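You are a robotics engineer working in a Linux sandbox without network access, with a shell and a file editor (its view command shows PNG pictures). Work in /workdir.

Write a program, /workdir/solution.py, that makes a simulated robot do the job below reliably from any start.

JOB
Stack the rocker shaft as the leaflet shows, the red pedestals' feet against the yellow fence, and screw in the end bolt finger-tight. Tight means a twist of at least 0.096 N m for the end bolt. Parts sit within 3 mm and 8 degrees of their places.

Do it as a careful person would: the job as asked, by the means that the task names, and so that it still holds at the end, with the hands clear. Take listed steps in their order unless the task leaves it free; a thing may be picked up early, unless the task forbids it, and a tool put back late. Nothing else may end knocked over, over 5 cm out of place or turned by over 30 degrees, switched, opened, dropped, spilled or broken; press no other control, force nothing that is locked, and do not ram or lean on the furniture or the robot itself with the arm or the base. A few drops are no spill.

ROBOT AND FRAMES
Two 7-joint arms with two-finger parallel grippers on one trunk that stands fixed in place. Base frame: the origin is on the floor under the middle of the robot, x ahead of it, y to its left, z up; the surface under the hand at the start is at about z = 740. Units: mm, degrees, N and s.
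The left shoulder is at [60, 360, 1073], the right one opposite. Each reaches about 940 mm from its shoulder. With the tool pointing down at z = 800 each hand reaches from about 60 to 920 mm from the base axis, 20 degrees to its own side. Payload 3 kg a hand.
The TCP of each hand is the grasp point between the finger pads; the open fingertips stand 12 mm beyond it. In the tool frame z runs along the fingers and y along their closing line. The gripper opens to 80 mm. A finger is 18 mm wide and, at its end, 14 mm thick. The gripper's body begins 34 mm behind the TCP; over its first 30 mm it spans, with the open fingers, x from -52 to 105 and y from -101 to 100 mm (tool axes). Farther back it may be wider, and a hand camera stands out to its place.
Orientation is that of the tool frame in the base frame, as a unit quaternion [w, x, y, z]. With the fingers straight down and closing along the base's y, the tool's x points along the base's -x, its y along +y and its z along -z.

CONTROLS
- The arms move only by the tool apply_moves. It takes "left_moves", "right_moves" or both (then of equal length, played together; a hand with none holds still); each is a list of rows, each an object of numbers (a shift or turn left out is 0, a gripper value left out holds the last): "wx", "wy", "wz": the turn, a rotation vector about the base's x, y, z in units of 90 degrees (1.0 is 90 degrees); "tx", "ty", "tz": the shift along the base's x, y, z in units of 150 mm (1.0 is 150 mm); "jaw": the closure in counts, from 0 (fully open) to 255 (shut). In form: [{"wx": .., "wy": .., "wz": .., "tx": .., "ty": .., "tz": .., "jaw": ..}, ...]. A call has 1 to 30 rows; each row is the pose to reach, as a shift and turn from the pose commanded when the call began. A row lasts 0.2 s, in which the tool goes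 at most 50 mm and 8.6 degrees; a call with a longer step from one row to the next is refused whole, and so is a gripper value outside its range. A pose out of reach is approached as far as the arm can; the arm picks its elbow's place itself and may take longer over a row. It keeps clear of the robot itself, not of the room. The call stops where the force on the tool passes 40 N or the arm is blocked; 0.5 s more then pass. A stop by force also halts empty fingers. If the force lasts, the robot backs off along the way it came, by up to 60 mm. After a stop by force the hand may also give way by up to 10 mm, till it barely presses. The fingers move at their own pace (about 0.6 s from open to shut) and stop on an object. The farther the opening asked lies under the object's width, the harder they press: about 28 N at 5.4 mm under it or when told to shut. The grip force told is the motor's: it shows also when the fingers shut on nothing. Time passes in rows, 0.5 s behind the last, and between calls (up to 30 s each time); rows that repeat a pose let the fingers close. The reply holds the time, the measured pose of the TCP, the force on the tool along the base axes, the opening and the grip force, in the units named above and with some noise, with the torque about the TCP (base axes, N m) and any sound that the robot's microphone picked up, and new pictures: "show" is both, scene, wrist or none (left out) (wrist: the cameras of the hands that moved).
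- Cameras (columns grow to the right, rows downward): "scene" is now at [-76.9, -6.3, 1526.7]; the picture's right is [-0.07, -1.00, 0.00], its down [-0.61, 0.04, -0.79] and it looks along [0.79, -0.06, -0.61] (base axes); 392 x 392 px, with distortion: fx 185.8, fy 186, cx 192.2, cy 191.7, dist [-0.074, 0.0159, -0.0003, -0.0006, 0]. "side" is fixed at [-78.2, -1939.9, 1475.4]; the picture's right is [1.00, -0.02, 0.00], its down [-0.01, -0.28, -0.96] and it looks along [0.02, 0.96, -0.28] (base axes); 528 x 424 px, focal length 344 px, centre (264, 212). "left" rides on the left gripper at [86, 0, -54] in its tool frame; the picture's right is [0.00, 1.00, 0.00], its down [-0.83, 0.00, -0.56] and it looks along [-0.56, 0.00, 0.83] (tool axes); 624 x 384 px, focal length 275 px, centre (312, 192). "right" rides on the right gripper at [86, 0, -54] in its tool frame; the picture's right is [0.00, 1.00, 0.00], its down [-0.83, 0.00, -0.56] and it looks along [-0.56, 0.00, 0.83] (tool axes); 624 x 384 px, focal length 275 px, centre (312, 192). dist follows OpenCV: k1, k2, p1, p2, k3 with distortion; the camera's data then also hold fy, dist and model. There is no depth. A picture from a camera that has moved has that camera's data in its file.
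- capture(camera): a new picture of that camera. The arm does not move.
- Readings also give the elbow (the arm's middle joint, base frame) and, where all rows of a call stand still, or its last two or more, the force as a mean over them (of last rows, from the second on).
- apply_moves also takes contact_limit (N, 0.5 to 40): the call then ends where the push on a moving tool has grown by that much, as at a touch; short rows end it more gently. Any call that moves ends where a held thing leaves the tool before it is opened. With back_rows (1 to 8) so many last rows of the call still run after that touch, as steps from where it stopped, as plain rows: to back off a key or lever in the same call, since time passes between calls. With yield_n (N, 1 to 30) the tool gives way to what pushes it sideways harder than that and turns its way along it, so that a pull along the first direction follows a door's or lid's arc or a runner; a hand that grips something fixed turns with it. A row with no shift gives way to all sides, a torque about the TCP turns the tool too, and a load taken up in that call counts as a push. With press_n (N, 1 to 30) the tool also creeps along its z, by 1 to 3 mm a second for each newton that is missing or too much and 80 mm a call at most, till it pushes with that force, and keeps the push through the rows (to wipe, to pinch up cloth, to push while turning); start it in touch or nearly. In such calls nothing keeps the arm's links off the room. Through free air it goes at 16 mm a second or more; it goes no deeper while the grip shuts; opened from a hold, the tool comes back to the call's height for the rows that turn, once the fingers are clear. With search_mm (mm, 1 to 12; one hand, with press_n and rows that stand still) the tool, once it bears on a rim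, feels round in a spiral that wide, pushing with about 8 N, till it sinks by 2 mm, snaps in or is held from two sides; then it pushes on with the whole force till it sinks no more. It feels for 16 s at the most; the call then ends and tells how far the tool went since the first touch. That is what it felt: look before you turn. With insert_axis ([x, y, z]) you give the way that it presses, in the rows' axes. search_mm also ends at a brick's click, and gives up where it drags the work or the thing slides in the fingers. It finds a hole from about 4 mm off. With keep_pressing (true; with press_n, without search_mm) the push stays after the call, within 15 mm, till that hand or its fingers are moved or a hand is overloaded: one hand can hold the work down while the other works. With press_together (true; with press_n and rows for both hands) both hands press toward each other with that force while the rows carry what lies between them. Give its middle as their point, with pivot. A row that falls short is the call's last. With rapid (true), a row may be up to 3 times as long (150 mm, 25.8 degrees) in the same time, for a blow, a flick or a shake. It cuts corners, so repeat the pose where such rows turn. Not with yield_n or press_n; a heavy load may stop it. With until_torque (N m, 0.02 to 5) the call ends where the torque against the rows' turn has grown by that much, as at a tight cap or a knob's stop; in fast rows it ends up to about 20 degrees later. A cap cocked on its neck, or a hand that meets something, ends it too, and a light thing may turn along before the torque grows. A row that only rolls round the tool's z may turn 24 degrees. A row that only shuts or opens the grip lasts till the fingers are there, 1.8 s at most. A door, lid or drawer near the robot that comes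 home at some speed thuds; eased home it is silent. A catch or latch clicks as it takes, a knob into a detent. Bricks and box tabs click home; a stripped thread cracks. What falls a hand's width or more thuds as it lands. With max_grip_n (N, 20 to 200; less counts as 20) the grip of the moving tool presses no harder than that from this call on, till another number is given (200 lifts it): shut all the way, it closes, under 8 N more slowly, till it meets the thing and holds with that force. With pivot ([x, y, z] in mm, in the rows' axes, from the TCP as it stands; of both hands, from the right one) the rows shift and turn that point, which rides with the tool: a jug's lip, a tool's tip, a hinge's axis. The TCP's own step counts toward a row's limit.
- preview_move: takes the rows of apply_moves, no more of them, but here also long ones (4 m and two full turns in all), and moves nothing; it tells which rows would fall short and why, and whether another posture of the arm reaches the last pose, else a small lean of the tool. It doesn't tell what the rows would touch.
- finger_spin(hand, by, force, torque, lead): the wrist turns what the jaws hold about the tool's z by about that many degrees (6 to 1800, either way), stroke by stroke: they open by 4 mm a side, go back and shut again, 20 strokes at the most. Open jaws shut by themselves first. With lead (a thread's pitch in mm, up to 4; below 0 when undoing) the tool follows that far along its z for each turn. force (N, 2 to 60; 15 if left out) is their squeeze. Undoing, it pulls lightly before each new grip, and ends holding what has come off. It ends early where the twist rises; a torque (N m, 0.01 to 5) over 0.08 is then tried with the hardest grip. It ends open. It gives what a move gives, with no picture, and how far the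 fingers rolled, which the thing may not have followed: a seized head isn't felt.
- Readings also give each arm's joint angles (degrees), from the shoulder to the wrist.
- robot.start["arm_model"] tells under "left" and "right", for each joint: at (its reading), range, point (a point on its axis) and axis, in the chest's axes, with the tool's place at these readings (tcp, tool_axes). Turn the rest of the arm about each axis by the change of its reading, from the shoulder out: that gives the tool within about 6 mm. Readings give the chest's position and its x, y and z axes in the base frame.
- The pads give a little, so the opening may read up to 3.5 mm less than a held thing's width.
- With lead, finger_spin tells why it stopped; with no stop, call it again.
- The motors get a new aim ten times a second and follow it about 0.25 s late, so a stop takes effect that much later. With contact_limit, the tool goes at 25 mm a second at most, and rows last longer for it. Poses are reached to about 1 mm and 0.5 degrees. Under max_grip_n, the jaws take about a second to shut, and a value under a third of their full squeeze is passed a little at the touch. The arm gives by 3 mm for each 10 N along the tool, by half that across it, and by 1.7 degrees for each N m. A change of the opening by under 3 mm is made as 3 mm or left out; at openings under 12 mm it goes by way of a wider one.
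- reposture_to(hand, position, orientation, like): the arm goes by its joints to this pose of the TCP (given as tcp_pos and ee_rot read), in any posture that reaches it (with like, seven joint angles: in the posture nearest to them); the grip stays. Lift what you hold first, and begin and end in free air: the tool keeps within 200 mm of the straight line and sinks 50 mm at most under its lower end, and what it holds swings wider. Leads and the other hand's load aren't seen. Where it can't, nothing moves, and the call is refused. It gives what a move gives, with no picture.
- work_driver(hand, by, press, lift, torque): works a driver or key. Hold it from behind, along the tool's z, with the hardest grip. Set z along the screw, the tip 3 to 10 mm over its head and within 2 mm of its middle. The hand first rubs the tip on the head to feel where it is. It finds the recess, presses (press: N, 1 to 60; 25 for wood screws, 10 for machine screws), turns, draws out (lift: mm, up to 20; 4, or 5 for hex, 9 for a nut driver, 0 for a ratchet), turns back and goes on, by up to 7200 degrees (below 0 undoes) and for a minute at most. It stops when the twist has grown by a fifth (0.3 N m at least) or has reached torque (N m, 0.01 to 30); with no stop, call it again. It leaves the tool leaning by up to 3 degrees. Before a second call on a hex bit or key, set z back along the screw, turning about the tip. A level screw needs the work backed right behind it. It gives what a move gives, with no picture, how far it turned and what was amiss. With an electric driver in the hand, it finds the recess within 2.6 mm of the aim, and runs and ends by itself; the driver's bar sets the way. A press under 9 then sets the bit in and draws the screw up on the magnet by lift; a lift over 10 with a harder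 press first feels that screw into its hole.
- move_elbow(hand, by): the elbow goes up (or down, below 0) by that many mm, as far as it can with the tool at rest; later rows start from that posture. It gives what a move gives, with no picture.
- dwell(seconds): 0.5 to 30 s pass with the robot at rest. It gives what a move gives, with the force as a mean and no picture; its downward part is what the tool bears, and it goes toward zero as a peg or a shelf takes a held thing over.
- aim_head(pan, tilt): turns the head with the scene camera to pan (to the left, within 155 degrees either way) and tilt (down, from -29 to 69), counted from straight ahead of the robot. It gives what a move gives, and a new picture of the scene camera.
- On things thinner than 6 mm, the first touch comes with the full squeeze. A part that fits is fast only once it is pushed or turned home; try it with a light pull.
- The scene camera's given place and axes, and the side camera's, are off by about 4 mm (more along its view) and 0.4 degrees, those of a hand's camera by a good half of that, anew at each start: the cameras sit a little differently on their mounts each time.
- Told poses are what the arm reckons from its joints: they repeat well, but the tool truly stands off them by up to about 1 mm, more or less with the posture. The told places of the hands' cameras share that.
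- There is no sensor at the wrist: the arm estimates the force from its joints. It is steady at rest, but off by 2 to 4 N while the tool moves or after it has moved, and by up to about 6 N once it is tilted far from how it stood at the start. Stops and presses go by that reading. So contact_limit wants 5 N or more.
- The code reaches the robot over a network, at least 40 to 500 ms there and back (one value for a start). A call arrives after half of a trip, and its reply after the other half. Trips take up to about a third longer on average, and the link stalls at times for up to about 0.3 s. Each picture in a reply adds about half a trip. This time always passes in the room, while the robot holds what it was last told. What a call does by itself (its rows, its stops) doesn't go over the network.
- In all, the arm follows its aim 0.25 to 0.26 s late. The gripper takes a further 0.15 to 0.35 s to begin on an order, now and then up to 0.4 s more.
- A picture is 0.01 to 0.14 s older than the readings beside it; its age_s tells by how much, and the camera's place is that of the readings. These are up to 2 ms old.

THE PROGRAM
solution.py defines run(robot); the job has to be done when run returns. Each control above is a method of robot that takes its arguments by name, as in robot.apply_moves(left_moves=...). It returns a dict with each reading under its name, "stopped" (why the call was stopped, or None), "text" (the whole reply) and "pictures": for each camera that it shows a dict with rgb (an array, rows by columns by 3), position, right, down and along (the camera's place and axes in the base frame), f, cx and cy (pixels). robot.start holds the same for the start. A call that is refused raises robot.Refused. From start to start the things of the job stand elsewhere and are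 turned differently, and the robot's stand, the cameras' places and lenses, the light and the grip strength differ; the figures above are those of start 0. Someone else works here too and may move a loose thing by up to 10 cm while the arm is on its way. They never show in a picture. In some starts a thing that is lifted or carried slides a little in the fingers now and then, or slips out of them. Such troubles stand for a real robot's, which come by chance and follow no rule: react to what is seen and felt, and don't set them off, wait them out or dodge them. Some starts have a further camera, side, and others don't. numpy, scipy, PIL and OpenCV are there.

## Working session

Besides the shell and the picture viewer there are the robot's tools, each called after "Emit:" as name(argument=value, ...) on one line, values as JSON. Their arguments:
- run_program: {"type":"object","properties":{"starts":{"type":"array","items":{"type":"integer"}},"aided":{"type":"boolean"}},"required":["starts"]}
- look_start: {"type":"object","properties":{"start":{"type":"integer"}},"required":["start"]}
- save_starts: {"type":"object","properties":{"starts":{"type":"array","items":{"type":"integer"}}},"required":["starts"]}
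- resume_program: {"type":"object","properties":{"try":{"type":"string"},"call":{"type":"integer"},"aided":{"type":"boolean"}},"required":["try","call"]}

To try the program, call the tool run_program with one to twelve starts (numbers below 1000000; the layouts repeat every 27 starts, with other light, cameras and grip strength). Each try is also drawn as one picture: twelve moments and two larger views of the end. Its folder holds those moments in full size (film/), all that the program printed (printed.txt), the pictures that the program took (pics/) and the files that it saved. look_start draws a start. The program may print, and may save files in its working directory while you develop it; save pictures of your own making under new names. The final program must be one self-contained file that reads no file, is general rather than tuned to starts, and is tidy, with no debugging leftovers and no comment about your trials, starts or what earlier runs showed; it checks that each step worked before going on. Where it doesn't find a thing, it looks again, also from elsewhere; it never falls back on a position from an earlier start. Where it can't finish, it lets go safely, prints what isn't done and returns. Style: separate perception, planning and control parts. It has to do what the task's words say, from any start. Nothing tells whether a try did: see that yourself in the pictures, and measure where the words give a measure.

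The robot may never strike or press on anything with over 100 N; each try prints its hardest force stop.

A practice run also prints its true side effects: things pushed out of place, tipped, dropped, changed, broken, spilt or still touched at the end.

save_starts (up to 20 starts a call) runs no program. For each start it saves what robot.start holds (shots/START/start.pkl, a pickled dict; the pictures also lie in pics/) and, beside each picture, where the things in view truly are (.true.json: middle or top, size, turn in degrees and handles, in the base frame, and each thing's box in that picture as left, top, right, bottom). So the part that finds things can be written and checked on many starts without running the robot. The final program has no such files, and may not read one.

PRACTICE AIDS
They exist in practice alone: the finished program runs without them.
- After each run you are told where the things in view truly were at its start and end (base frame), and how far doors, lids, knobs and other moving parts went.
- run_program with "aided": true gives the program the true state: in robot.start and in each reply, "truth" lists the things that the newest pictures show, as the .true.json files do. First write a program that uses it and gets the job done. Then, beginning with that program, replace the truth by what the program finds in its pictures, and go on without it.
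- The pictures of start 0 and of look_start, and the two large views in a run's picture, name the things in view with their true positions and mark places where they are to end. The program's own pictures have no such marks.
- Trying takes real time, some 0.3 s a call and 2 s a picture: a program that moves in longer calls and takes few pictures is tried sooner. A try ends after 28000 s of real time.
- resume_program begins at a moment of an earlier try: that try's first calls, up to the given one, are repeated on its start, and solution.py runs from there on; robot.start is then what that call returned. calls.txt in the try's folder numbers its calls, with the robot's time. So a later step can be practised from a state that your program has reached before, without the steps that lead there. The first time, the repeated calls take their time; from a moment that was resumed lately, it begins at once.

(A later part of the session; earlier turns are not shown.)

```bash
cd /workdir; cat src/i_task.py src/h_arm.py
```

```text
# ======================================================================================================
# Control: the job
# ======================================================================================================

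# From where each camera looks down on its half of the table, and with what opening of the fingers.
SURVEY = (((560, 200, 1150), 80), ((730, 200, 1150), 14), ((700, 60, 1160), 45))
SECOND_SURVEY = (((480, 400, 1150), 80), ((760, 400, 1160), 80), ((480, 40, 1150), 80))
NUDGES = ((0, 0, 0), (-2, 0, 0), (2, 0, 0), (0, 2, 0), (0, -2, 0), (-4, 0, 0), (4, 0, 0))
TAPS = ((-4.5, 0, 0), (0, 0, 0), *(rot_z(angle) @ [reach, 0, 0] for reach in (1.8, 3.4) for angle in (0, 180, 60, 240, 120, 300)))
BOLT_TORQUE, BOLT_LEAD, FIRST_TURN = 0.18, 1.25, 120.0
BOLT_RUN = 4.5  # the least that it sinks from its first turn to its seat
ASKEW = 3.5  # degrees from which a stacked part is turned straight
MOST_ACTIONS = 24  # for one step of the leaflet


class ChangeOfPlan(Exception):
    """A closer look has corrected what was known."""


class Setback(ChangeOfPlan):
    """Something isn't as it was thought to be, so the whole table needs a new look."""


class Stuck(Exception):
    """The job can't be finished."""


def expect(condition, trouble):
    if not condition:
        raise Setback(trouble)


def caution(room):
    """Options for a move that leaves this much room."""
    return dict(contact_limit=10) if room < 6 else {}


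def parking(hand):
    return np.array([560, 500 * SIDE[hand], 1090, -180 * SIDE[hand], -CAMERA_TILT, 0])


class Job:
    """One arm works at a time, while the other waits at its side of the table."""

    def __init__(self, robot):
        self.arms = {hand: Arm(robot, hand) for hand in HANDS}
        self.models = {hand: ArmModel(robot.start, hand) for hand in HANDS}
        self.scene = self.planner = None
        self.arm = None    # the one at work
        self.held = None   # the part in its fingers, and the hold
        self.gripped = None  # the picture of that part as it was gripped
        self.refuted = []  # spots at which a close look showed nothing
        self.unseen = None  # a part that was brought to the shaft and hasn't been seen on its seat
        self.askew = set()  # parts on the shaft that are still to be turned straight
        self.bolted = False

    @property
    def to_do(self):
        return [*STACK[len(self.scene.stack) if self.scene else 0:], BOLT][:0 if self.bolted else None]

    def work(self):
        for hand, arm in self.arms.items():
            arm.move(np.r_[parking(hand)[:2], 1120, arm.pose[3:]], parking(hand))
        outdated = True
        while self.to_do:
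            steps = len(self.to_do)
            for attempt in range(MOST_ACTIONS):
                try:
                    if outdated:
                        self.survey()
                        outdated = False
                    self.act(self.to_do[0])
                except ChangeOfPlan as trouble:
                    print(f"{self.to_do[0].name}: {trouble}")
                    outdated |= isinstance(trouble, Setback)
                    self.recover()
                if len(self.to_do) < steps:
                    break
            else:
                raise Stuck(f"the {self.to_do[0].name} doesn't get to its place")
        self.use(None)
        if self.askew:
            raise Stuck("the hand can't get at all that sits askew")

    def act(self, kind):
        action = self.planner.next_action(kind)
        expect(action, "no way to get at it")
        self.use(action.hand)
        self.to_post()
        pose = self.approach(action)
        {"stack": self.stack, "carry": self.carry, "drag": self.drag}[action.purpose](action, pose)

    # ---- getting about ----

    def use(self, hand):
        if self.arm and self.arm.hand != hand:
            self.arm.move(parking(self.arm.hand))
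        self.arm = self.arms.get(hand)

    def to_post(self):
        """Go straight to the post, and undo any drift of the arm's posture."""
        arm = self.arm
        post, posture = self.planner.post(arm.hand), self.planner.postures[arm.hand]
        if np.abs(arm.pose - post).max() > 0.5:
            expect(arm.move(post), "the hand was stopped before its post")
        if np.abs(arm.joints - posture).max() > 7:
            arm.move(moved(post, 45 * UP))
            arm.reposture(posture)
            arm.move(post)
        self.planner.joints[arm.hand] = arm.joints

    def go_home(self):
        arm = self.arm
        way, room = self.planner.way_home(arm.hand, arm.joints, arm.pose, arm.opening)
        step = CARRY_STEP if self.held else FREE_STEP
        expect(arm.move(*way[:2], step=step, **caution(room)) and arm.move(*way[2:], step=step), "the way back is blocked")
        self.to_post()

    def recover(self):
        """Get the working hand back to its post, empty."""
        for _ in range(4 if self.arm and self.planner else 0):
            try:
                if self.held and self.arm.opening < self.held[1].width - 8:
                    self.held = None
                self.go_home()
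                return self.held and self.put_aside()
            except ChangeOfPlan as trouble:
                print(f"on the way back: {trouble}")
        if self.planner:
            raise Stuck("the hand doesn't get free")

    def let_go(self):
        """Put down what is held and take the hands away, as far as that still goes."""
        with suppress(Stuck, self.arms["left"].robot.Refused):
            self.recover()
            self.use(None)
        if self.held:
            self.arm.move(at_height(self.arm.pose, TABLE), step=10, contact_limit=6)
            self.arm.set_opening(self.held[1].opening)
            self.arm.move(at_height(self.arm.pose, TRANSIT), contact_limit=10)

    # ---- looking ----

    def look_down(self, place, opening, pitch=-CAMERA_TILT):
        arm = self.arm
        arm.move(hand_pose(place, (-180 * SIDE[arm.hand], pitch, 0), CAMERA_PLACE), opening=opening, rest=3, look=True)
        return arm.view()

    def look_over_table(self, stations):
        views = [self.look_down(np.multiply(place, [1, SIDE[self.arm.hand], 1]), opening) for place, opening in stations]
        if not self.arm.mount_error.any():
            self.arm.mount_error[:] = calibrate_mount(views)
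        return views

    def survey(self):
        """Find the stand and all that is still to go onto it."""
        views, close = [], {}
        for hand in sorted(HANDS, key=lambda hand: self.arm is not self.arms[hand]):
            self.use(hand)
            views += self.look_over_table(SURVEY)
            stand = find_stand(views)
            if stand is None:
                views += self.look_over_table(SECOND_SURVEY)
                stand = find_stand(views)
            expect(stand, "the stand isn't seen")
            close[hand] = [self.look_down(stand.place + [ahead, 0, SHAFT_TOP + 123], 80, -25) for ahead in (-15, 45)]
            views += close[hand]
        if self.scene is None or np.linalg.norm((stand.place - self.scene.stand.place)[:2]) > 10:
            self.place_stand(stand, views, close)
        if not self.map_table(views):
            for hand in sorted(HANDS, key=lambda hand: self.arm is not self.arms[hand]):
                self.use(hand)
                views += self.look_over_table(SECOND_SURVEY)
            self.map_table(views)
        self.account_for_unseen()

    def account_for_unseen(self):
        """A part that was lost sight of at the shaft has gone onto it, unless it is back on the table."""
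        thing, self.unseen = self.unseen, None
        if thing and sum(other.kind is thing.kind for other in self.scene.things) < self.to_do.count(thing.kind):
            self.scene.stack.append(thing)

    def place_stand(self, rough, views, close):
        ends = {hand: find_shaft_end(close[hand], rough) for hand in HANDS}
        expect(all(end is not None for end in ends.values()), "the shaft's end isn't seen")
        stand = settle_stand(views, rough, np.mean(list(ends.values()), 0))
        stack = self.scene.stack if self.scene else []
        for thing in stack:
            thing.place, thing.yaw = np.r_[stand.place[:2], thing.place[2]], stand.yaw
        self.scene = Scene(stand, ends, stack)
        self.planner = Planner(self.models, self.scene)

    def map_table(self, views):
        """Tells whether all that is wanted was found."""
        scene = self.scene
        table_map = TableMap(views, scene.stand, sum(thing.kind.height for thing in scene.stack))
        surroundings, scene.leaflets = find_surroundings(table_map)
        scene.spots = table_spots(surroundings)
        scene.things = find_things(table_map, surroundings, self.to_do, self.refuted)
        return sum(thing.kind is not RACK for thing in scene.things) >= len(self.to_do)

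    def relocate(self, thing, views):
        """Correct a part's pose by close views of it.  Tells how far it was off, in mm or half degrees."""
        found = on_table(views, thing)
        if found is None:
            # If a survey since has found it at the same place again, it is only hidden from here.
            hidden_before = any(np.linalg.norm(spot - thing.spot) < 6 for spot in self.refuted)
            self.refuted.append(thing.spot)
            expect(hidden_before, f"the {thing.kind.name} isn't where it was")
            return 0
        turn = 0 if thing.kind.round and thing.upright else abs(wrap(found.yaw - thing.yaw))
        off = max(np.linalg.norm(found.middle - thing.middle), turn / 2, abs(found.tilt - thing.tilt))
        thing.place, thing.yaw, thing.tilt, thing.spin = found.place, found.yaw, found.tilt, found.spin
        return off

    def check_neighbours(self, thing, view):
        for other in self.scene.things:
            if other is not thing and other.kind is not RACK and np.linalg.norm(other.place - thing.place) < 90:
                found, score = confirm([view], other)
                if score > other.kind.sure:
                    other.place, other.yaw = found.place, found.yaw

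    def check_hold(self):
        """Look at the held part; the hold in which it truly is."""
        (thing, hold), arm = self.held, self.arm
        level = np.array([0, 0, 0, 180, hold.pitch, 0])
        found = in_hand(self.gripped.as_from(level), arm.view().as_from(level), hold.part(thing.kind, level))
        expect(found, "it isn't seen in the fingers")
        self.held = thing, hold.as_found(found, level, arm.opening)
        return self.held[1]

    # ---- taking and leaving ----

    def approach(self, action):
        """Bring the hand over its part, looking at it twice on the way down.  Returns the pose at the part."""
        arm, thing, hold = self.arm, action.thing, action.hold
        expect(arm.move(*action.way[1:-1], opening=hold.opening), "the hand was stopped on its way")
        pose, views, room = action.pose, [], action.room
        for height in (HOVER, NEAR):
            expect(arm.move(moved(pose, height * UP), rest=1, look=True, **caution(room)), "the hand touched something")
            views.append(arm.view())
            off = self.relocate(thing, views)
            if height == HOVER:
                self.check_neighbours(thing, views[0])
            pose = hold.pose(thing, action.pose[3])
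            room = self.planner.room_at(action, pose, arm.joints, arm.pose)
            if off > 16 or room is None:
                raise ChangeOfPlan(f"the {thing.kind.name} needs another approach")
        arm.settle(moved(pose, 22 * UP), **caution(room))
        return pose

    def grasp(self, action, pose):
        arm, thing, hold = self.arm, action.thing, action.hold
        arm.move(pose, step=4, contact_limit=8)
        expect(np.linalg.norm(arm.pose[:3] - pose[:3]) < 2, "the fingers landed on something")
        if abs(arm.set_opening(0, look=action.purpose == "stack") - hold.width) > 3.5:
            arm.set_opening(hold.opening)
            raise Setback("the fingers didn't close on it")
        self.scene.things.remove(thing)
        self.held, self.gripped = (thing, hold), action.purpose == "stack" and arm.view()
        self.take_along([moved(pose, NEAR * UP)], step=10)

    def take_along(self, stops, step=CARRY_STEP, **options):
        arrived = self.arm.move(*stops, step=step, **options)
        expect(self.arm.opening > self.held[1].width - 8, "it slipped out of the fingers")
        expect(arrived, "the hand was stopped with its load")

    def release(self):
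        self.arm.set_opening(self.held[1].opening)
        self.held = None

    def set_down(self, target, way):
        """Follow this way with the held part, leave it at the end and see how it lies."""
        arm, (*_, hover, pose) = self.arm, way
        self.take_along(way[:-1])
        arm.move(moved(pose, 14 * UP), step=15, contact_limit=10)
        arm.move(moved(pose, -UP), step=2, contact_limit=5)
        if arm.pose[2] - pose[2] > 9:
            self.scene.spots = self.scene.spots[np.linalg.norm(self.scene.spots - target.spot, axis=1) > 70]
            raise Setback("the place for it isn't free")
        self.release()
        self.leave(target, hover)

    def leave(self, thing, above):
        self.scene.things.append(thing)
        self.arm.move(moved(self.arm.pose, 20 * UP), step=7, contact_limit=10)
        self.arm.move(above, rest=1, look=True)
        self.relocate(thing, [self.arm.view()])
        self.go_home()

    def put_aside(self):
        found = self.planner.putting_aside(self.arm.hand, *self.held)
        if found is None:
            raise Stuck("there is no free place on the table")
        self.set_down(*found)

    def carry(self, action, pose):
        self.grasp(action, pose)
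        self.set_down(action.target, action.onward)

    def drag(self, action, pose):
        arm, thing = self.arm, action.thing
        touched = not arm.move(moved(pose, -4 * UP), step=1.5, contact_limit=5)
        expect(touched and np.linalg.norm(arm.pose[:3] - pose[:3]) < 3.5, "the fingertip didn't land on it")
        pressed, shift = moved(arm.pose, -0.8 * UP), action.onward[1][:3] - action.onward[0][:3]
        arm.move(pressed, moved(pressed, shift), step=5, contact_limit=20)
        self.scene.things.remove(thing)
        self.leave(replace(thing, place=thing.place + (arm.pose - pressed)[:3] * [1, 1, 0]), moved(arm.pose, NEAR * UP))

    # ---- the shaft ----

    def stack(self, action, pose):
        arm, kind = self.arm, action.thing.kind
        self.grasp(action, pose)
        self.take_along(action.way[::-1], rest=1, look=True)
        self.planner.joints[arm.hand] = arm.joints
        hold = self.check_hold()
        plan = hold.is_like(action.hold, kind) and self.planner.threading(arm.hand, kind, hold)
        if not plan:
            raise ChangeOfPlan("it has slid in the fingers")
        if kind is BOLT:
            self.screw_in(plan)
            self.go_home()
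        else:
            self.unseen = plan.target
            self.thread(plan)
            self.lower(plan, hold)
            self.check_seat(plan)
        self.check_stack()
        self.go_home()

    def thread(self, plan):
        """Get the held part onto the shaft, feeling round for it if it lands on the shaft's end."""
        arm = self.arm
        self.take_along([at_height(plan.above, TRANSIT), plan.above])
        for nudge in NUDGES:
            arm.settle(moved(plan.above, nudge))
            arm.move(moved(plan.on, nudge), step=4, contact_limit=12)
            if arm.pose[2] < max(plan.on[2] + 1.2, plan.above[2] - ABOVE - 6):
                return
            self.take_along([at_height(arm.pose, plan.above[2])])
        raise Setback("it doesn't go onto the shaft")

    def lower(self, plan, hold):
        """Swing the hand round to the front, take the part down the shaft and let go of it."""
        arm = self.arm
        stages = [(pose, dict(about=hold.at)) for pose in plan.swing]
        if plan.on[2] - plan.release[2] > 12:
            stages.append((moved(plan.release, 10 * UP), dict(step=15, contact_limit=20)))
        for pose, options in stages:
            for retry in range(3):
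                if arm.move(pose, **options):
                    break
                if self.held and (retry or abs(arm.opening - hold.width) > 2):
                    self.release()  # it has come loose, or it jams: the shaft guides it down
        arm.move(plan.release, step=2.5, contact_limit=8)
        if self.held:
            self.release()
        arm.move(plan.away, step=15)

    def check_seat(self, plan):
        for rise in (0, 15):
            self.arm.move(moved(plan.away, rise * UP), rest=1, look=True)
            found = on_shaft(self.arm.view(), plan.target)
            if found and abs(found.place[2] - plan.target.place[2]) < 4:
                self.scene.stack.append(plan.target)
                self.unseen = None
                return
        raise Setback("it isn't seen on its seat")

    def look_at_stack(self, things):
        """Note which of these parts don't point the right way."""
        for thing in things:
            found = thing.kind in SQUARING and on_shaft(self.arm.view(), thing)
            if found:
                (self.askew.add if abs(found.yaw - thing.yaw) > ASKEW else self.askew.discard)(thing)

    def check_stack(self):
        """See that the last few parts point the right way, and turn those that don't once the hand can get at them."""
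        stack = self.scene.stack
        self.look_at_stack(stack[-3:])
        for _ in range(4):
            plans = ((index, self.planner.squaring(self.arm.hand, thing)) for index, thing in enumerate(stack) if thing in self.askew)
            index, plan = next((entry for entry in plans if entry[1]), (None, None))
            if plan is None:
                return
            self.square(SQUARING[stack[index].kind], *plan)
            self.askew.discard(stack[index])
            self.look_at_stack(stack[max(0, index - 2):index + 3])

    def square(self, hold, ready, pose):
        arm = self.arm
        if np.linalg.norm(arm.pose[:3] - ready[:3]) > 5:
            self.go_home()
        expect(arm.move(ready, opening=hold.opening), "the hand was stopped before the stack")
        arm.settle(ready)
        arm.move(pose, step=3, contact_limit=7)
        if hold.width < hold.opening:
            arm.set_opening(hold.width)
            arm.set_opening(hold.opening)
        arm.move(ready, step=15, rest=1, look=True)

    def find_hole(self, above):
        """Tap the shaft's end with the bolt's tip, first on its rim, till the tip sinks in."""
        arm, heights = self.arm, []
        for nudge in TAPS:
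            self.take_along([at_height(arm.pose, above[2])])
            arm.settle(moved(above, nudge))
            arm.move(moved(arm.pose, -(ABOVE + 7) * UP), step=1.5, contact_limit=6)
            heights.append(arm.measured()[0][2])
            if heights[-1] < max(heights) - 1.3:
                return
        raise Setback("it doesn't go into its hole")

    def catch_thread(self):
        """Give the bolt its first turn without letting go, and try it with a light pull."""
        arm = self.arm
        arm.move(arm.pose, rest=2, press_n=5)
        arm.move(arm.pose - [0, 0, 0, FIRST_TURN, 0, 0], turn=12, press_n=5)
        arm.take_measured_pose()
        seated = arm.pose
        arm.move(moved(seated, 7 * UP), step=1, contact_limit=6)
        expect(arm.measured()[0][2] < seated[2] + 1.5, "its thread doesn't catch")
        arm.move(moved(seated, -UP), step=1, contact_limit=6)
        return seated[2]

    def screw_in(self, plan):
        """It is tight when it has run all the way down and twice in a row has stood the twist."""
        arm, stalls = self.arm, 0
        self.take_along([at_height(plan.above, TRANSIT), plan.above])
        self.find_hole(plan.above)
        caught = self.catch_thread()
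        self.held = None
        for _ in range(9):
            stalls = stalls + 1 if "torque" in (arm.spin(1080, BOLT_TORQUE, BOLT_LEAD) or "") else 0
            if stalls == 2:
                break
        self.bolted = stalls == 2 and caught - arm.pose[2] > BOLT_RUN
        arm.move(moved(arm.pose, 40 * UP), step=10)
        if not self.bolted:
            raise Stuck("the bolt doesn't tighten on its seat")


def run(robot):
    job = Job(robot)
    try:
        job.work()
        print("Done: the shaft is stacked and its end bolt is tight.")
    except (Stuck, robot.Refused) as trouble:
        job.let_go()
        undone = [f"fit the {kind.name}" for kind in job.to_do] + [f"straighten a {thing.kind.name}" for thing in job.askew]
        print(f"Stopped because {trouble}. Not done: {', '.join(undone)}.")

# ======================================================================================================
# Control: one arm
# ======================================================================================================

FREE_STEP, CARRY_STEP, TURN_STEP = 45.0, 30.0, 8.0  # per row of a call


class Arm:
    """Moves one hand through poses and keeps track of its readings."""

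    def __init__(self, robot, hand):
        self.robot, self.hand = robot, hand
        self.reply = robot.start
        self.mount_error = np.zeros(6)
        self.pose = np.zeros(6)
        self.take_measured_pose()

    def reading(self, name):
        return np.array(self.reply[f"{self.hand}_{name}"], float)

    @property
    def opening(self):
        return float(self.reading("grip_width"))

    @property
    def joints(self):
        return self.reading("joint angles")

    def measured(self):
        axes = Rotation.from_quat(np.roll(self.reading("ee_rot"), -1)).as_matrix()
        yaw = self.pose[3] + wrap(np.degrees(np.arctan2(-axes[0, 1], axes[1, 1])) - self.pose[3])
        pitch, roll = np.degrees([np.arctan2(-axes[2, 0], -axes[2, 2]), np.arcsin(axes[2, 1])])
        return np.r_[self.reading("tcp_pos"), yaw, pitch, roll], axes

    def take_measured_pose(self):
        self.pose, self.axes = self.measured()

    def play(self, poses, opening=None, look=False, **options):
        """Run one row for each pose.  Tells whether the hand got to the end."""
        for first in range(0, len(poses), 30):
            chunk, rows = poses[first:first + 30], []
            for pose in chunk:
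                turn = Rotation.from_matrix(tool_axes(*pose[3:]) @ self.axes.T).as_rotvec(degrees=True)
                values = np.r_[(pose[:3] - self.pose[:3]) / 150, turn / 90]
                rows.append(dict(zip(("tx", "ty", "tz", "wx", "wy", "wz"), map(float, values))))
                if opening is not None:
                    rows[-1]["jaw"] = float(np.clip(255 * (1 - opening / 80), 0, 255))
            show = "wrist" if look and first + 30 >= len(poses) else "none"
            self.reply = self.robot.apply_moves(**{self.hand + "_moves": rows}, show=show, **options)
            began = self.pose
            self.pose, self.axes = chunk[-1].copy(), tool_axes(*chunk[-1][3:])
            miss = self.measured()[0] - self.pose
            if self.reply["stopped"] or np.linalg.norm(miss[:3]) > 7 or np.abs(miss[3:]).max() > 4:
                place = self.reading("tcp_pos")
                self.pose = min([began, *chunk], key=lambda pose: np.linalg.norm(pose[:3] - place))
                self.take_measured_pose()
                return False
        return True

    def move(self, *stops, step=FREE_STEP, turn=TURN_STEP, about=(0, 0, 0), rest=0, **options):
        poses = [self.pose]
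        for stop in stops:
            poses += between(poses[-1], stop, step, turn, about)
        return self.play(poses[1:] + poses[-1:] * rest, **options)

    def settle(self, pose, **options):
        """In free air, take out what is left between the measured pose and this one."""
        self.take_measured_pose()
        return self.move(pose, rest=1, **options)

    def set_opening(self, opening, look=False):
        self.play([self.pose], opening, look)
        return self.opening

    def reposture(self, joints):
        """Take the posture that is nearest to these joints, if the robot finds a way to."""
        orientation = np.roll(Rotation.from_matrix(self.axes).as_quat(), 1)
        with suppress(self.robot.Refused):
            self.reply = self.robot.reposture_to(hand=self.hand, position=self.pose[:3].tolist(),
                                                 orientation=orientation.tolist(), like=joints.tolist())
            self.take_measured_pose()

    def spin(self, angle, torque, lead):
        """Screw in what is between the fingers.  Tells why that stopped early, if it did."""
        self.reply = self.robot.finger_spin(hand=self.hand, by=angle, force=15, torque=torque, lead=lead)
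        self.take_measured_pose()
        return self.reply["stopped"]

    def view(self):
        """The picture of the last reply, or else a new one."""
        if self.hand not in (self.reply.get("pictures") or {}):
            self.play([self.pose], look=True)
        return View(self.reply, self.hand, self.mount_error)
```

```bash
cd /workdir; cat src/a_base.py src/b_parts.py src/f_reach.py
```

```text
"""Stack a rocker shaft as its leaflet shows and screw in the end bolt.

Each part is found with the hand cameras, picked up and threaded onto the top of the shaft.  The hand
then swings round the part, which the shaft keeps level, until it reaches in from the front, and so
can take the part all the way down to its seat.

Units are mm, degrees and N.  A hand pose is [x, y, z, yaw, pitch, roll]: with no angle the fingers
point down and the camera is on the robot's side; a negative pitch swings the camera upward, and a
roll lifts one finger above the other.
"""
from contextlib import suppress
from copy import copy
from dataclasses import dataclass, replace
from functools import cached_property
from itertools import chain, islice, product

import cv2
import numpy as np
from scipy.optimize import least_squares, minimize
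from scipy.spatial import ConvexHull, cKDTree
from scipy.spatial.transform import Rotation

# ======================================================================================================
# Geometry
# ======================================================================================================

HANDS = ("left", "right")
UP = np.array([0.0, 0.0, 1.0])


def rot_x(angle):
    c, s = np.cos(np.radians(angle)), np.sin(np.radians(angle))
    return np.array([[1, 0, 0], [0, c, -s], [0, s, c]])


def rot_y(angle):
    c, s = np.cos(np.radians(angle)), np.sin(np.radians(angle))
    return np.array([[c, 0, s], [0, 1, 0], [-s, 0, c]])


def rot_z(angle):
    c, s = np.cos(np.radians(angle)), np.sin(np.radians(angle))
    return np.array([[c, -s, 0], [s, c, 0], [0, 0, 1]])


def wrap(angle):
    return (angle + 180) % 360 - 180


def tool_axes(yaw, pitch, roll):
    return rot_z(yaw) @ rot_x(roll) @ rot_y(180 - pitch)


def hand_pose(point, angles, at=(0, 0, 0)):
    """The hand pose that puts the tool-frame point `at` on `point`."""
    return np.r_[np.asarray(point, float) - tool_axes(*angles) @ np.asarray(at, float), angles]


def tool_point(pose, at):
    return pose[:3] + np.asarray(at, float) @ tool_axes(*pose[3:]).T


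def unit(vector):
    return np.asarray(vector, float) / np.linalg.norm(vector)


def at_height(pose, z):
    return np.r_[pose[:2], z, pose[3:]]


def moved(pose, shift):
    return np.r_[pose[:3] + shift, pose[3:]]


def between(start, end, step, turn, about=(0, 0, 0)):
    """Poses from `start` (left out) to `end`, the tool-frame point `about` going in a straight line."""
    a, b = tool_point(start, about), tool_point(end, about)
    angles = end[3:] - start[3:]
    count = int(np.ceil(max(np.linalg.norm(b - a) / step, np.abs(angles).sum() / turn, 1)))
    return [hand_pose(a + (b - a) * k, start[3:] + angles * k, about) for k in np.arange(1, count + 1) / count]


def circle(radius, count=24):
    """A regular polygon whose sides touch the circle."""
    angles = np.arange(count) * 2 * np.pi / count
    return radius / np.cos(np.pi / count) * np.c_[np.cos(angles), np.sin(angles)]


def rectangle(x0, x1, y0, y1):
    return np.array([[x0, y0], [x1, y0], [x1, y1], [x0, y1]], float)


def prism(outline, bottom, top):
    return np.vstack([np.c_[outline, np.full(len(outline), z)] for z in (bottom, top)])


def grid(*axes):
    return np.stack(np.meshgrid(*axes, indexing="ij"), -1).reshape(-1, len(axes)).astype(float)


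def span(reach, step):
    return np.arange(-reach, reach + step / 2, step)


def along_outline(outline, z, spacing, closed=True):
    """Points on a level outline, with their tangents."""
    corners = np.c_[np.asarray(outline, float), np.full(len(outline), z)]
    points, tangents = [], []
    for a, b in zip(corners, np.roll(corners, -1, 0) if closed else corners[1:]):
        length = np.linalg.norm(b - a)
        count = max(1, round(length / spacing))
        points.append(a + (np.arange(count)[:, None] + 0.5) / count * (b - a))
        tangents.append(np.tile((b - a) / length, (count, 1)))
    return np.vstack(points), np.vstack(tangents)


def joined(*pieces):
    return tuple(np.concatenate(column) for column in zip(*pieces))


# ======================================================================================================
# The parts, the stand and the leaflet's order
# ======================================================================================================

TABLE = 740.0
BORE_RADIUS = 7.1


@dataclass(frozen=True, eq=False)
class Kind:
    """A kind of thing.  Its frame has the origin under the bore and is turned as it sits in the stack."""
    name: str
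    colour: str
    height: float
    slabs: tuple        # level prisms: outline (anticlockwise), bottom, top
    rods: tuple = ()    # level cylinders: one end, the other, radius
    bore: float = BORE_RADIUS
    round: bool = False
    falls: tuple = ()   # the other ways in which it can lie: tilt, spin
    sure: float = 0.42  # from this score on, a match of its edges leaves no doubt

    @cached_property
    def hulls(self):
        return [ConvexHull(outline).equations for outline, _, _ in self.slabs]

    @cached_property
    def corners(self):
        rods = [np.add(end, radius * way) for *ends, radius in self.rods for end in ends for way in np.r_[np.eye(3), -np.eye(3)]
                if abs(way @ np.subtract(*ends)) < 1e-6]
        return np.vstack([prism(*slab) for slab in self.slabs] + rods + [[0, 0, 0], [0, 0, self.height]])

    @cached_property
    def cloud(self):
        """Points all over its surface."""
        pieces = [self.corners]
        for hull, (outline, bottom, top) in zip(self.hulls, self.slabs):
            heights = np.linspace(bottom, top, 2 + int((top - bottom) / 12))
            inner = grid(*(np.arange(low, high, 8) for low, high in zip(outline.min(0), outline.max(0))))
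            inner = inner[(inner @ hull[:, :2].T + hull[:, 2]).max(1) < 0]
            pieces += [along_outline(outline, z, 4)[0] for z in heights] + [prism(inner, bottom, top)]
        return np.vstack(pieces)

    @cached_property
    def rims(self):
        return [along_outline(outline, top, 2.5) for outline, _, top in self.slabs]


def disc(name, colour, radius, height, chamfer):
    return Kind(name, colour, height, ((circle(radius), chamfer, height - chamfer),), round=True)


ROCKER_TAIL = np.array([[-8.8, -9], [-2.2, -35.8], [3.9, -38.9], [8.6, -33.9], [6.2, -27.6], [9, -9]])
ROCKER_ARM = np.array([[8.7, 9], [5.2, 20], [-5.2, 20], [-8.7, 9]])
ROCKER_RODS = (((-5.5, 24, 7), (5.5, 24, 7), 4.4), ((6, 24, 7), (14, 24, 7), 2), ((-16, 24, 7), (-11, 24, 7), 2),
               ((-10.5, 24, 7), (-6, 24, 7), 4.8))
HEXAGON = circle(1, 6)[::-1, ::-1]
PEDESTAL_NOSE = 13 * np.array([[np.cos(angle), np.sin(angle)] for angle in np.radians(np.linspace(104, 256, 11))])

BLACK_ROCKER = Kind("black rocker", "any", 14, ((circle(12.45), 0.8, 13.2), (ROCKER_TAIL, 2.2, 11.8), (ROCKER_ARM, 2.7, 11.3)),
                    ROCKER_RODS, bore=6.8, falls=((180, 180), (90, 180), (90, 0)))
SILVER_ROCKER = replace(BLACK_ROCKER, name="silver rocker")
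PEDESTAL = Kind("red pedestal", "red", 18, ((np.r_[PEDESTAL_NOSE, [[23, -19], [30, -19], [30, 19], [23, 19]]], 0, 18),),
                falls=((90, 0), (90, 103.8)), sure=0.62)
BANJO = Kind("brass banjo", "brass", 10, ((circle(13.45), 0.7, 9.3),),
             (((-19, 0, 5), (-14, 0, 5), 4.4), ((-28.5, 0, 5), (-20, 0, 5), 2.8)))
SPRING = replace(disc("blue spring", "blue", 10.3, 20, 1.2), bore=7.4, falls=((90, 0),))
RING = disc("copper ring", "copper", 11.5, 5, 0.7)
WASHER = disc("black washer", "grey", 14, 4, 0.5)
BOLT = Kind("end bolt", "grey", 22, ((circle(11.8), 9.8, 12.2), (HEXAGON * 8.3, 12.2, 20.6), (HEXAGON * 7.2, 21.85, 21.9)),
            (((0, 0, 3), (0, 0, 9.5), 3.8), ((0, 0, 0), (0, 0, 2.5), 2.3)), bore=0, falls=((109, 0), (102, 30), (44, 0), (44, 20), (44, 40), (180, 0)), sure=0.39)
RACK = Kind("rack", "wood", 12, ((rectangle(-24, 24, -98, 98), 0, 12),), bore=0)
RACK_TOP = 14.0
PEGS = np.array([[0, y, 24.0] for y in (-75, -25, 25, 75)])  # where the rack carries a part

HALF_STACK = (BLACK_ROCKER, PEDESTAL, SILVER_ROCKER, SPRING, SILVER_ROCKER, PEDESTAL, BLACK_ROCKER)
STACK = (*HALF_STACK, RING, BANJO, RING, *HALF_STACK, WASHER)

# The stand, about the shaft's axis with x toward the fence; heights are above the table.
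SHAFT_RADIUS, SHAFT_TOP, COLLAR_TOP, FENCE_TOP, PLATE_TOP = 7.0, 282.0, 34.0, 270.0, 8.0
PLATE = rectangle(-59, 59, -59, 59)
FENCE = rectangle(30.5, 38, -20, 20)
LEAFLET_HEIGHT, LEAFLET_LEAN = 275.0, 0.56  # it leans back by this much for each mm up
SHAFT_END = Kind("shaft", "grey", 0, ((circle(SHAFT_RADIUS), -1.3, -1.2),), (((0, 0, -30), (0, 0, -2), SHAFT_RADIUS),), bore=4.0)
STAND = Kind("stand", "grey", FENCE_TOP, ((PLATE, 0, PLATE_TOP), (FENCE, PLATE_TOP, FENCE_TOP - 1)), bore=0)
# All that the hand must keep clear of on the stand and on the rack.
STAND_BULK = Kind("stand", "grey", SHAFT_TOP, (
    *STAND.slabs, (circle(SHAFT_RADIUS, 8), 0, SHAFT_TOP), (rectangle(-28, 30, -27, 27), 0, 29), (rectangle(38, 59, -4, 4), 0, 70),
    *((circle(6, 6) + corner, 0, 14) for corner in 0.82 * PLATE)))
RACK_BULK = Kind("rack", "wood", RACK_TOP, ((RACK.slabs[0][0], 0, RACK_TOP), *((circle(8, 8) + peg[:2], 0, 28) for peg in PEGS)))


@dataclass(eq=False)
class Thing:
    kind: Kind
    place: np.ndarray
    yaw: float = 0.0
    tilt: float = 0.0
    spin: float = 0.0

    @property
    def axes(self):
        return rot_z(self.yaw) @ rot_y(self.tilt) @ rot_z(self.spin)

    @property
    def middle(self):
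        return self.world(self.kind.height / 2 * UP)

    @property
    def floor(self):
        return round(self.world(self.kind.corners)[:, 2].min())

    @property
    def spot(self):
        return np.r_[self.middle[:2], self.floor]

    @property
    def upright(self):
        return abs(self.tilt) < 25

    @property
    def leaning(self):
        """Whether it is the bolt, resting on its tip and its flange."""
        return self.kind is BOLT and 25 < self.tilt < 70

    @property
    def on_its_head(self):
        return self.kind is BOLT and self.tilt > 170

    def world(self, points):
        return np.asarray(points, float) @ self.axes.T + self.place


def resting(kind, spot, yaw, tilt=0.0, spin=0.0):
    """A thing that lies with its middle over this spot."""
    thing = Thing(kind, np.zeros(3), yaw, tilt, spin) if tilt else Thing(kind, np.zeros(3), wrap(yaw + spin))
    return replace(thing, place=spot - np.r_[thing.middle[:2], thing.world(kind.corners)[:, 2].min()])


@dataclass
class Scene:
    """What is known of the table."""
    stand: Thing
    shaft_ends: dict             # where each hand finds the middle of the shaft's end
    stack: list                  # what sits on the shaft
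    things: list = None          # what lies about
    leaflets: np.ndarray = None  # points along their feet
    spots: np.ndarray = None     # places on the table top, well away from its edges

    @property
    def seat(self):
        return TABLE + COLLAR_TOP + sum(thing.kind.height for thing in self.stack)

# ======================================================================================================
# Planning: what an arm reaches and what it would touch
# ======================================================================================================

SIDE = {"left": 1, "right": -1}
# Boxes in the right tool's frame that hold the gripper's body, its plug, its camera with the bracket, and
# the handle on the wrist.  The left hand is its mirror image.
BODY_BOXES = np.array([((-22, 22), (-102, 102), (-108, -34)), ((-52, -22), (-17, 17), (-78, -38)),
                       ((77, 106), (-14, 14), (-76, -44)), ((22, 85), (-8, 8), (-108, -66)),
                       ((-38, 38), (-90, 0), (-146, -106))], float)
FINGER_GAP, BODY_GAP, ARM_GAP = 1.2, 4.0, 6.0  # what each should keep from anything
WRIST_HEIGHT, WRIST_OFFSET, ARM_LENGTH = 212.0, 88.0, 716.0
OTHER_ARM = 340.0  # from the middle plane to an arm that is parked
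AMPLE = 30.0       # more room than this isn't counted


class ArmModel:
    """The kinematics of one arm.  Like the robot, it follows a path with the least change of its joints."""

    def __init__(self, start, hand):
        model, chest = start["arm_model"][hand], np.array(start["chest axes"], float).T
        origin = np.array(start["chest position"], float)
        self.hand, self.zero, self.limits = hand, np.array(model["at"]), np.array(model["range"]) + [4, -4]
        self.limits[3, 0] = 34  # the elbow stays bent
        self.points, self.tcp = (np.array(model[name]) @ chest.T + origin for name in ("point", "tcp"))
        self.shoulder = self.points[1]
        self.lines = np.array([unit(chest @ axis) for axis in model["axis"]])
        self.axes = Rotation.from_matrix(chest @ np.array(model["tool_axes"]).T).as_matrix()
        self.inward = -SIDE[hand] * np.sign(self.lines[5, 1])
        self.forward = np.sign(self.lines[4] @ (self.points[5] - self.points[3]))

    def frames(self, joints):
        turns = Rotation.from_rotvec(self.lines * (joints - self.zero)[:, None], degrees=True).as_matrix()
        turn, shift, points, lines = np.eye(3), np.zeros(3), [], []
        for point, line, own in zip(self.points, self.lines, turns):
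            points.append(turn @ point + shift)
            lines.append(turn @ line)
            turn = turn @ own
            shift = points[-1] - turn @ point
        return turn @ self.tcp + shift, turn @ self.axes, np.array(points), np.array(lines)

    def follow(self, joints, pose):
        """The joints with which it arrives at a nearby pose, and spheres that hold the arm there; None if it can't."""
        goal, free = tool_axes(*pose[3:]), np.ones(7)
        for _ in range(14):
            tcp, axes, points, lines = self.frames(joints)
            turn = goal @ axes.T
            miss = np.r_[(pose[:3] - tcp) / 300, (turn - turn.T)[[2, 0, 1], [1, 2, 0]] / 2]
            if np.abs(miss).max() < 0.004:
                return joints, self.spheres(pose, points[5], -self.forward * lines[4], self.inward * lines[5])
            slopes = np.vstack([np.cross(lines, tcp - points).T / 300, lines.T]) * free
            change = slopes.T @ np.linalg.solve(slopes @ slopes.T + 0.0005 * np.eye(6), miss)
            joints = np.clip(joints + np.degrees(change) / max(1, np.abs(change).max() / 0.4), *self.limits.T)
            free[3:5] = [joints[k] not in self.limits[k] for k in (3, 4)]  # the other joints make up for one at its stop
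        return None

    def stretched(self, pose):
        """How much reach it has to spare at a far pose, and spheres that roughly hold the arm there."""
        along = tool_axes(*pose[3:])[:, 2]
        top = pose[:3] - WRIST_HEIGHT * along
        across = unit(np.cross(along, self.shoulder - top))
        wrist = top + WRIST_OFFSET * np.cross(across, along)
        spheres = self.spheres(pose, wrist, unit(self.shoulder - wrist), -SIDE[self.hand] * across)
        return ARM_LENGTH - np.linalg.norm(self.shoulder - wrist), spheres

    @staticmethod
    def spheres(pose, wrist, back, inward):
        forearm = np.array([(0, 0), (0, 45), (0, 78), (70, 85), (140, 70), (210, 15), (280, 0), (384, 0)]) @ [back, inward]
        flange = tool_point(pose, np.outer([125, 165, 205, 245], -UP))
        return np.vstack([wrist + forearm, flange]), np.array([55, 56, 52, 42, 44, 62, 60, 110, 47, 46, 46, 48])


def mirrored(boxes):
    return np.stack([boxes[:, 0], -boxes[:, 1, ::-1], boxes[:, 2]], 1)


def hand_boxes(hand, opening):
    """Boxes that hold the fingers (the first six) and the rest of the hand, and the gap that each should keep."""
    finger = np.array(FINGER_BOXES, float) + [[0], [opening / 2], [0]]
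    boxes = np.vstack([finger, mirrored(finger), BODY_BOXES if hand == "right" else mirrored(BODY_BOXES)])
    return boxes, np.r_[[FINGER_GAP] * 6, [BODY_GAP] * len(BODY_BOXES)]


def hand_depths(hand, pose, opening):
    """How far each box of the hand, with its gap, reaches below the TCP."""
    boxes, gaps = hand_boxes(hand, opening)
    return (boxes * -tool_axes(*pose[3:])[2][:, None]).max(2).sum(1) + gaps


def bulk(thing):
    return thing.world({RACK: RACK_BULK, STAND: STAND_BULK}.get(thing.kind, thing.kind).cloud)


def leaflet_bulk(feet):
    """Points on the faces of the leaflets, and some way behind them."""
    rises = np.outer(np.arange(0, LEAFLET_HEIGHT + 1, 11), [LEAFLET_LEAN, 0, 1])
    faces = np.c_[feet[::2], np.full(len(feet[::2]), TABLE)][:, None] + rises
    return np.vstack([faces.reshape(-1, 3), *(faces[::2, ::2].reshape(-1, 3) + [depth, 0, 0] for depth in (20, 40, 60))])


class Obstacles:
    """The table and some of what stands on it, as points.  Room is what is left beyond the gaps to be kept."""

    def __init__(self, clouds):
        self.points = np.vstack(clouds)
        self.tree = cKDTree(self.points)

    def hand_room(self, hand, pose, opening):
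        axes = tool_axes(*pose[3:])
        boxes, gaps = hand_boxes(hand, opening)
        near = (self.points[self.tree.query_ball_point(pose[:3] - 70 * axes[:, 2], 145)] - pose[:3]) @ axes
        beyond = np.abs(near[:, None] - boxes.mean(2)) - np.ptp(boxes, axis=2) / 2
        distances = np.linalg.norm(np.maximum(beyond, 0), axis=2) + np.minimum(beyond.max(2), 0)
        return min((distances - gaps).min(initial=AMPLE), pose[2] - hand_depths(hand, pose, opening).max() - TABLE)

    def arm_room(self, hand, centres, radii):
        distances = np.min([self.tree.query(centres)[0], centres[:, 2] - TABLE, SIDE[hand] * centres[:, 1] + OTHER_ARM], 0)
        return (distances - radii).min() - ARM_GAP

    def distance(self, points):
        return self.tree.query(points)[0].min()

    def trace(self, model, joints, stops, opening, load=None, least=-0.01, about=(0, 0, 0)):
        """The joints at the end of a way through these poses and the least room on it; None if that is under `least`.

        `load` holds points of a carried thing in the tool frame."""
        room = AMPLE
        for start, end in zip(stops, stops[1:]):
            for pose in between(start, end, 25, 15, about):
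                reached = model.follow(joints, pose)
                if reached is None:
                    return None
                joints, spheres = reached
                room = min(room, self.arm_room(model.hand, *spheres), self.hand_room(model.hand, pose, opening))
                if load is not None:
                    room = min(room, self.distance(tool_point(pose, load)) - BODY_GAP)
                if room < least:
                    return None
        return joints, room
```

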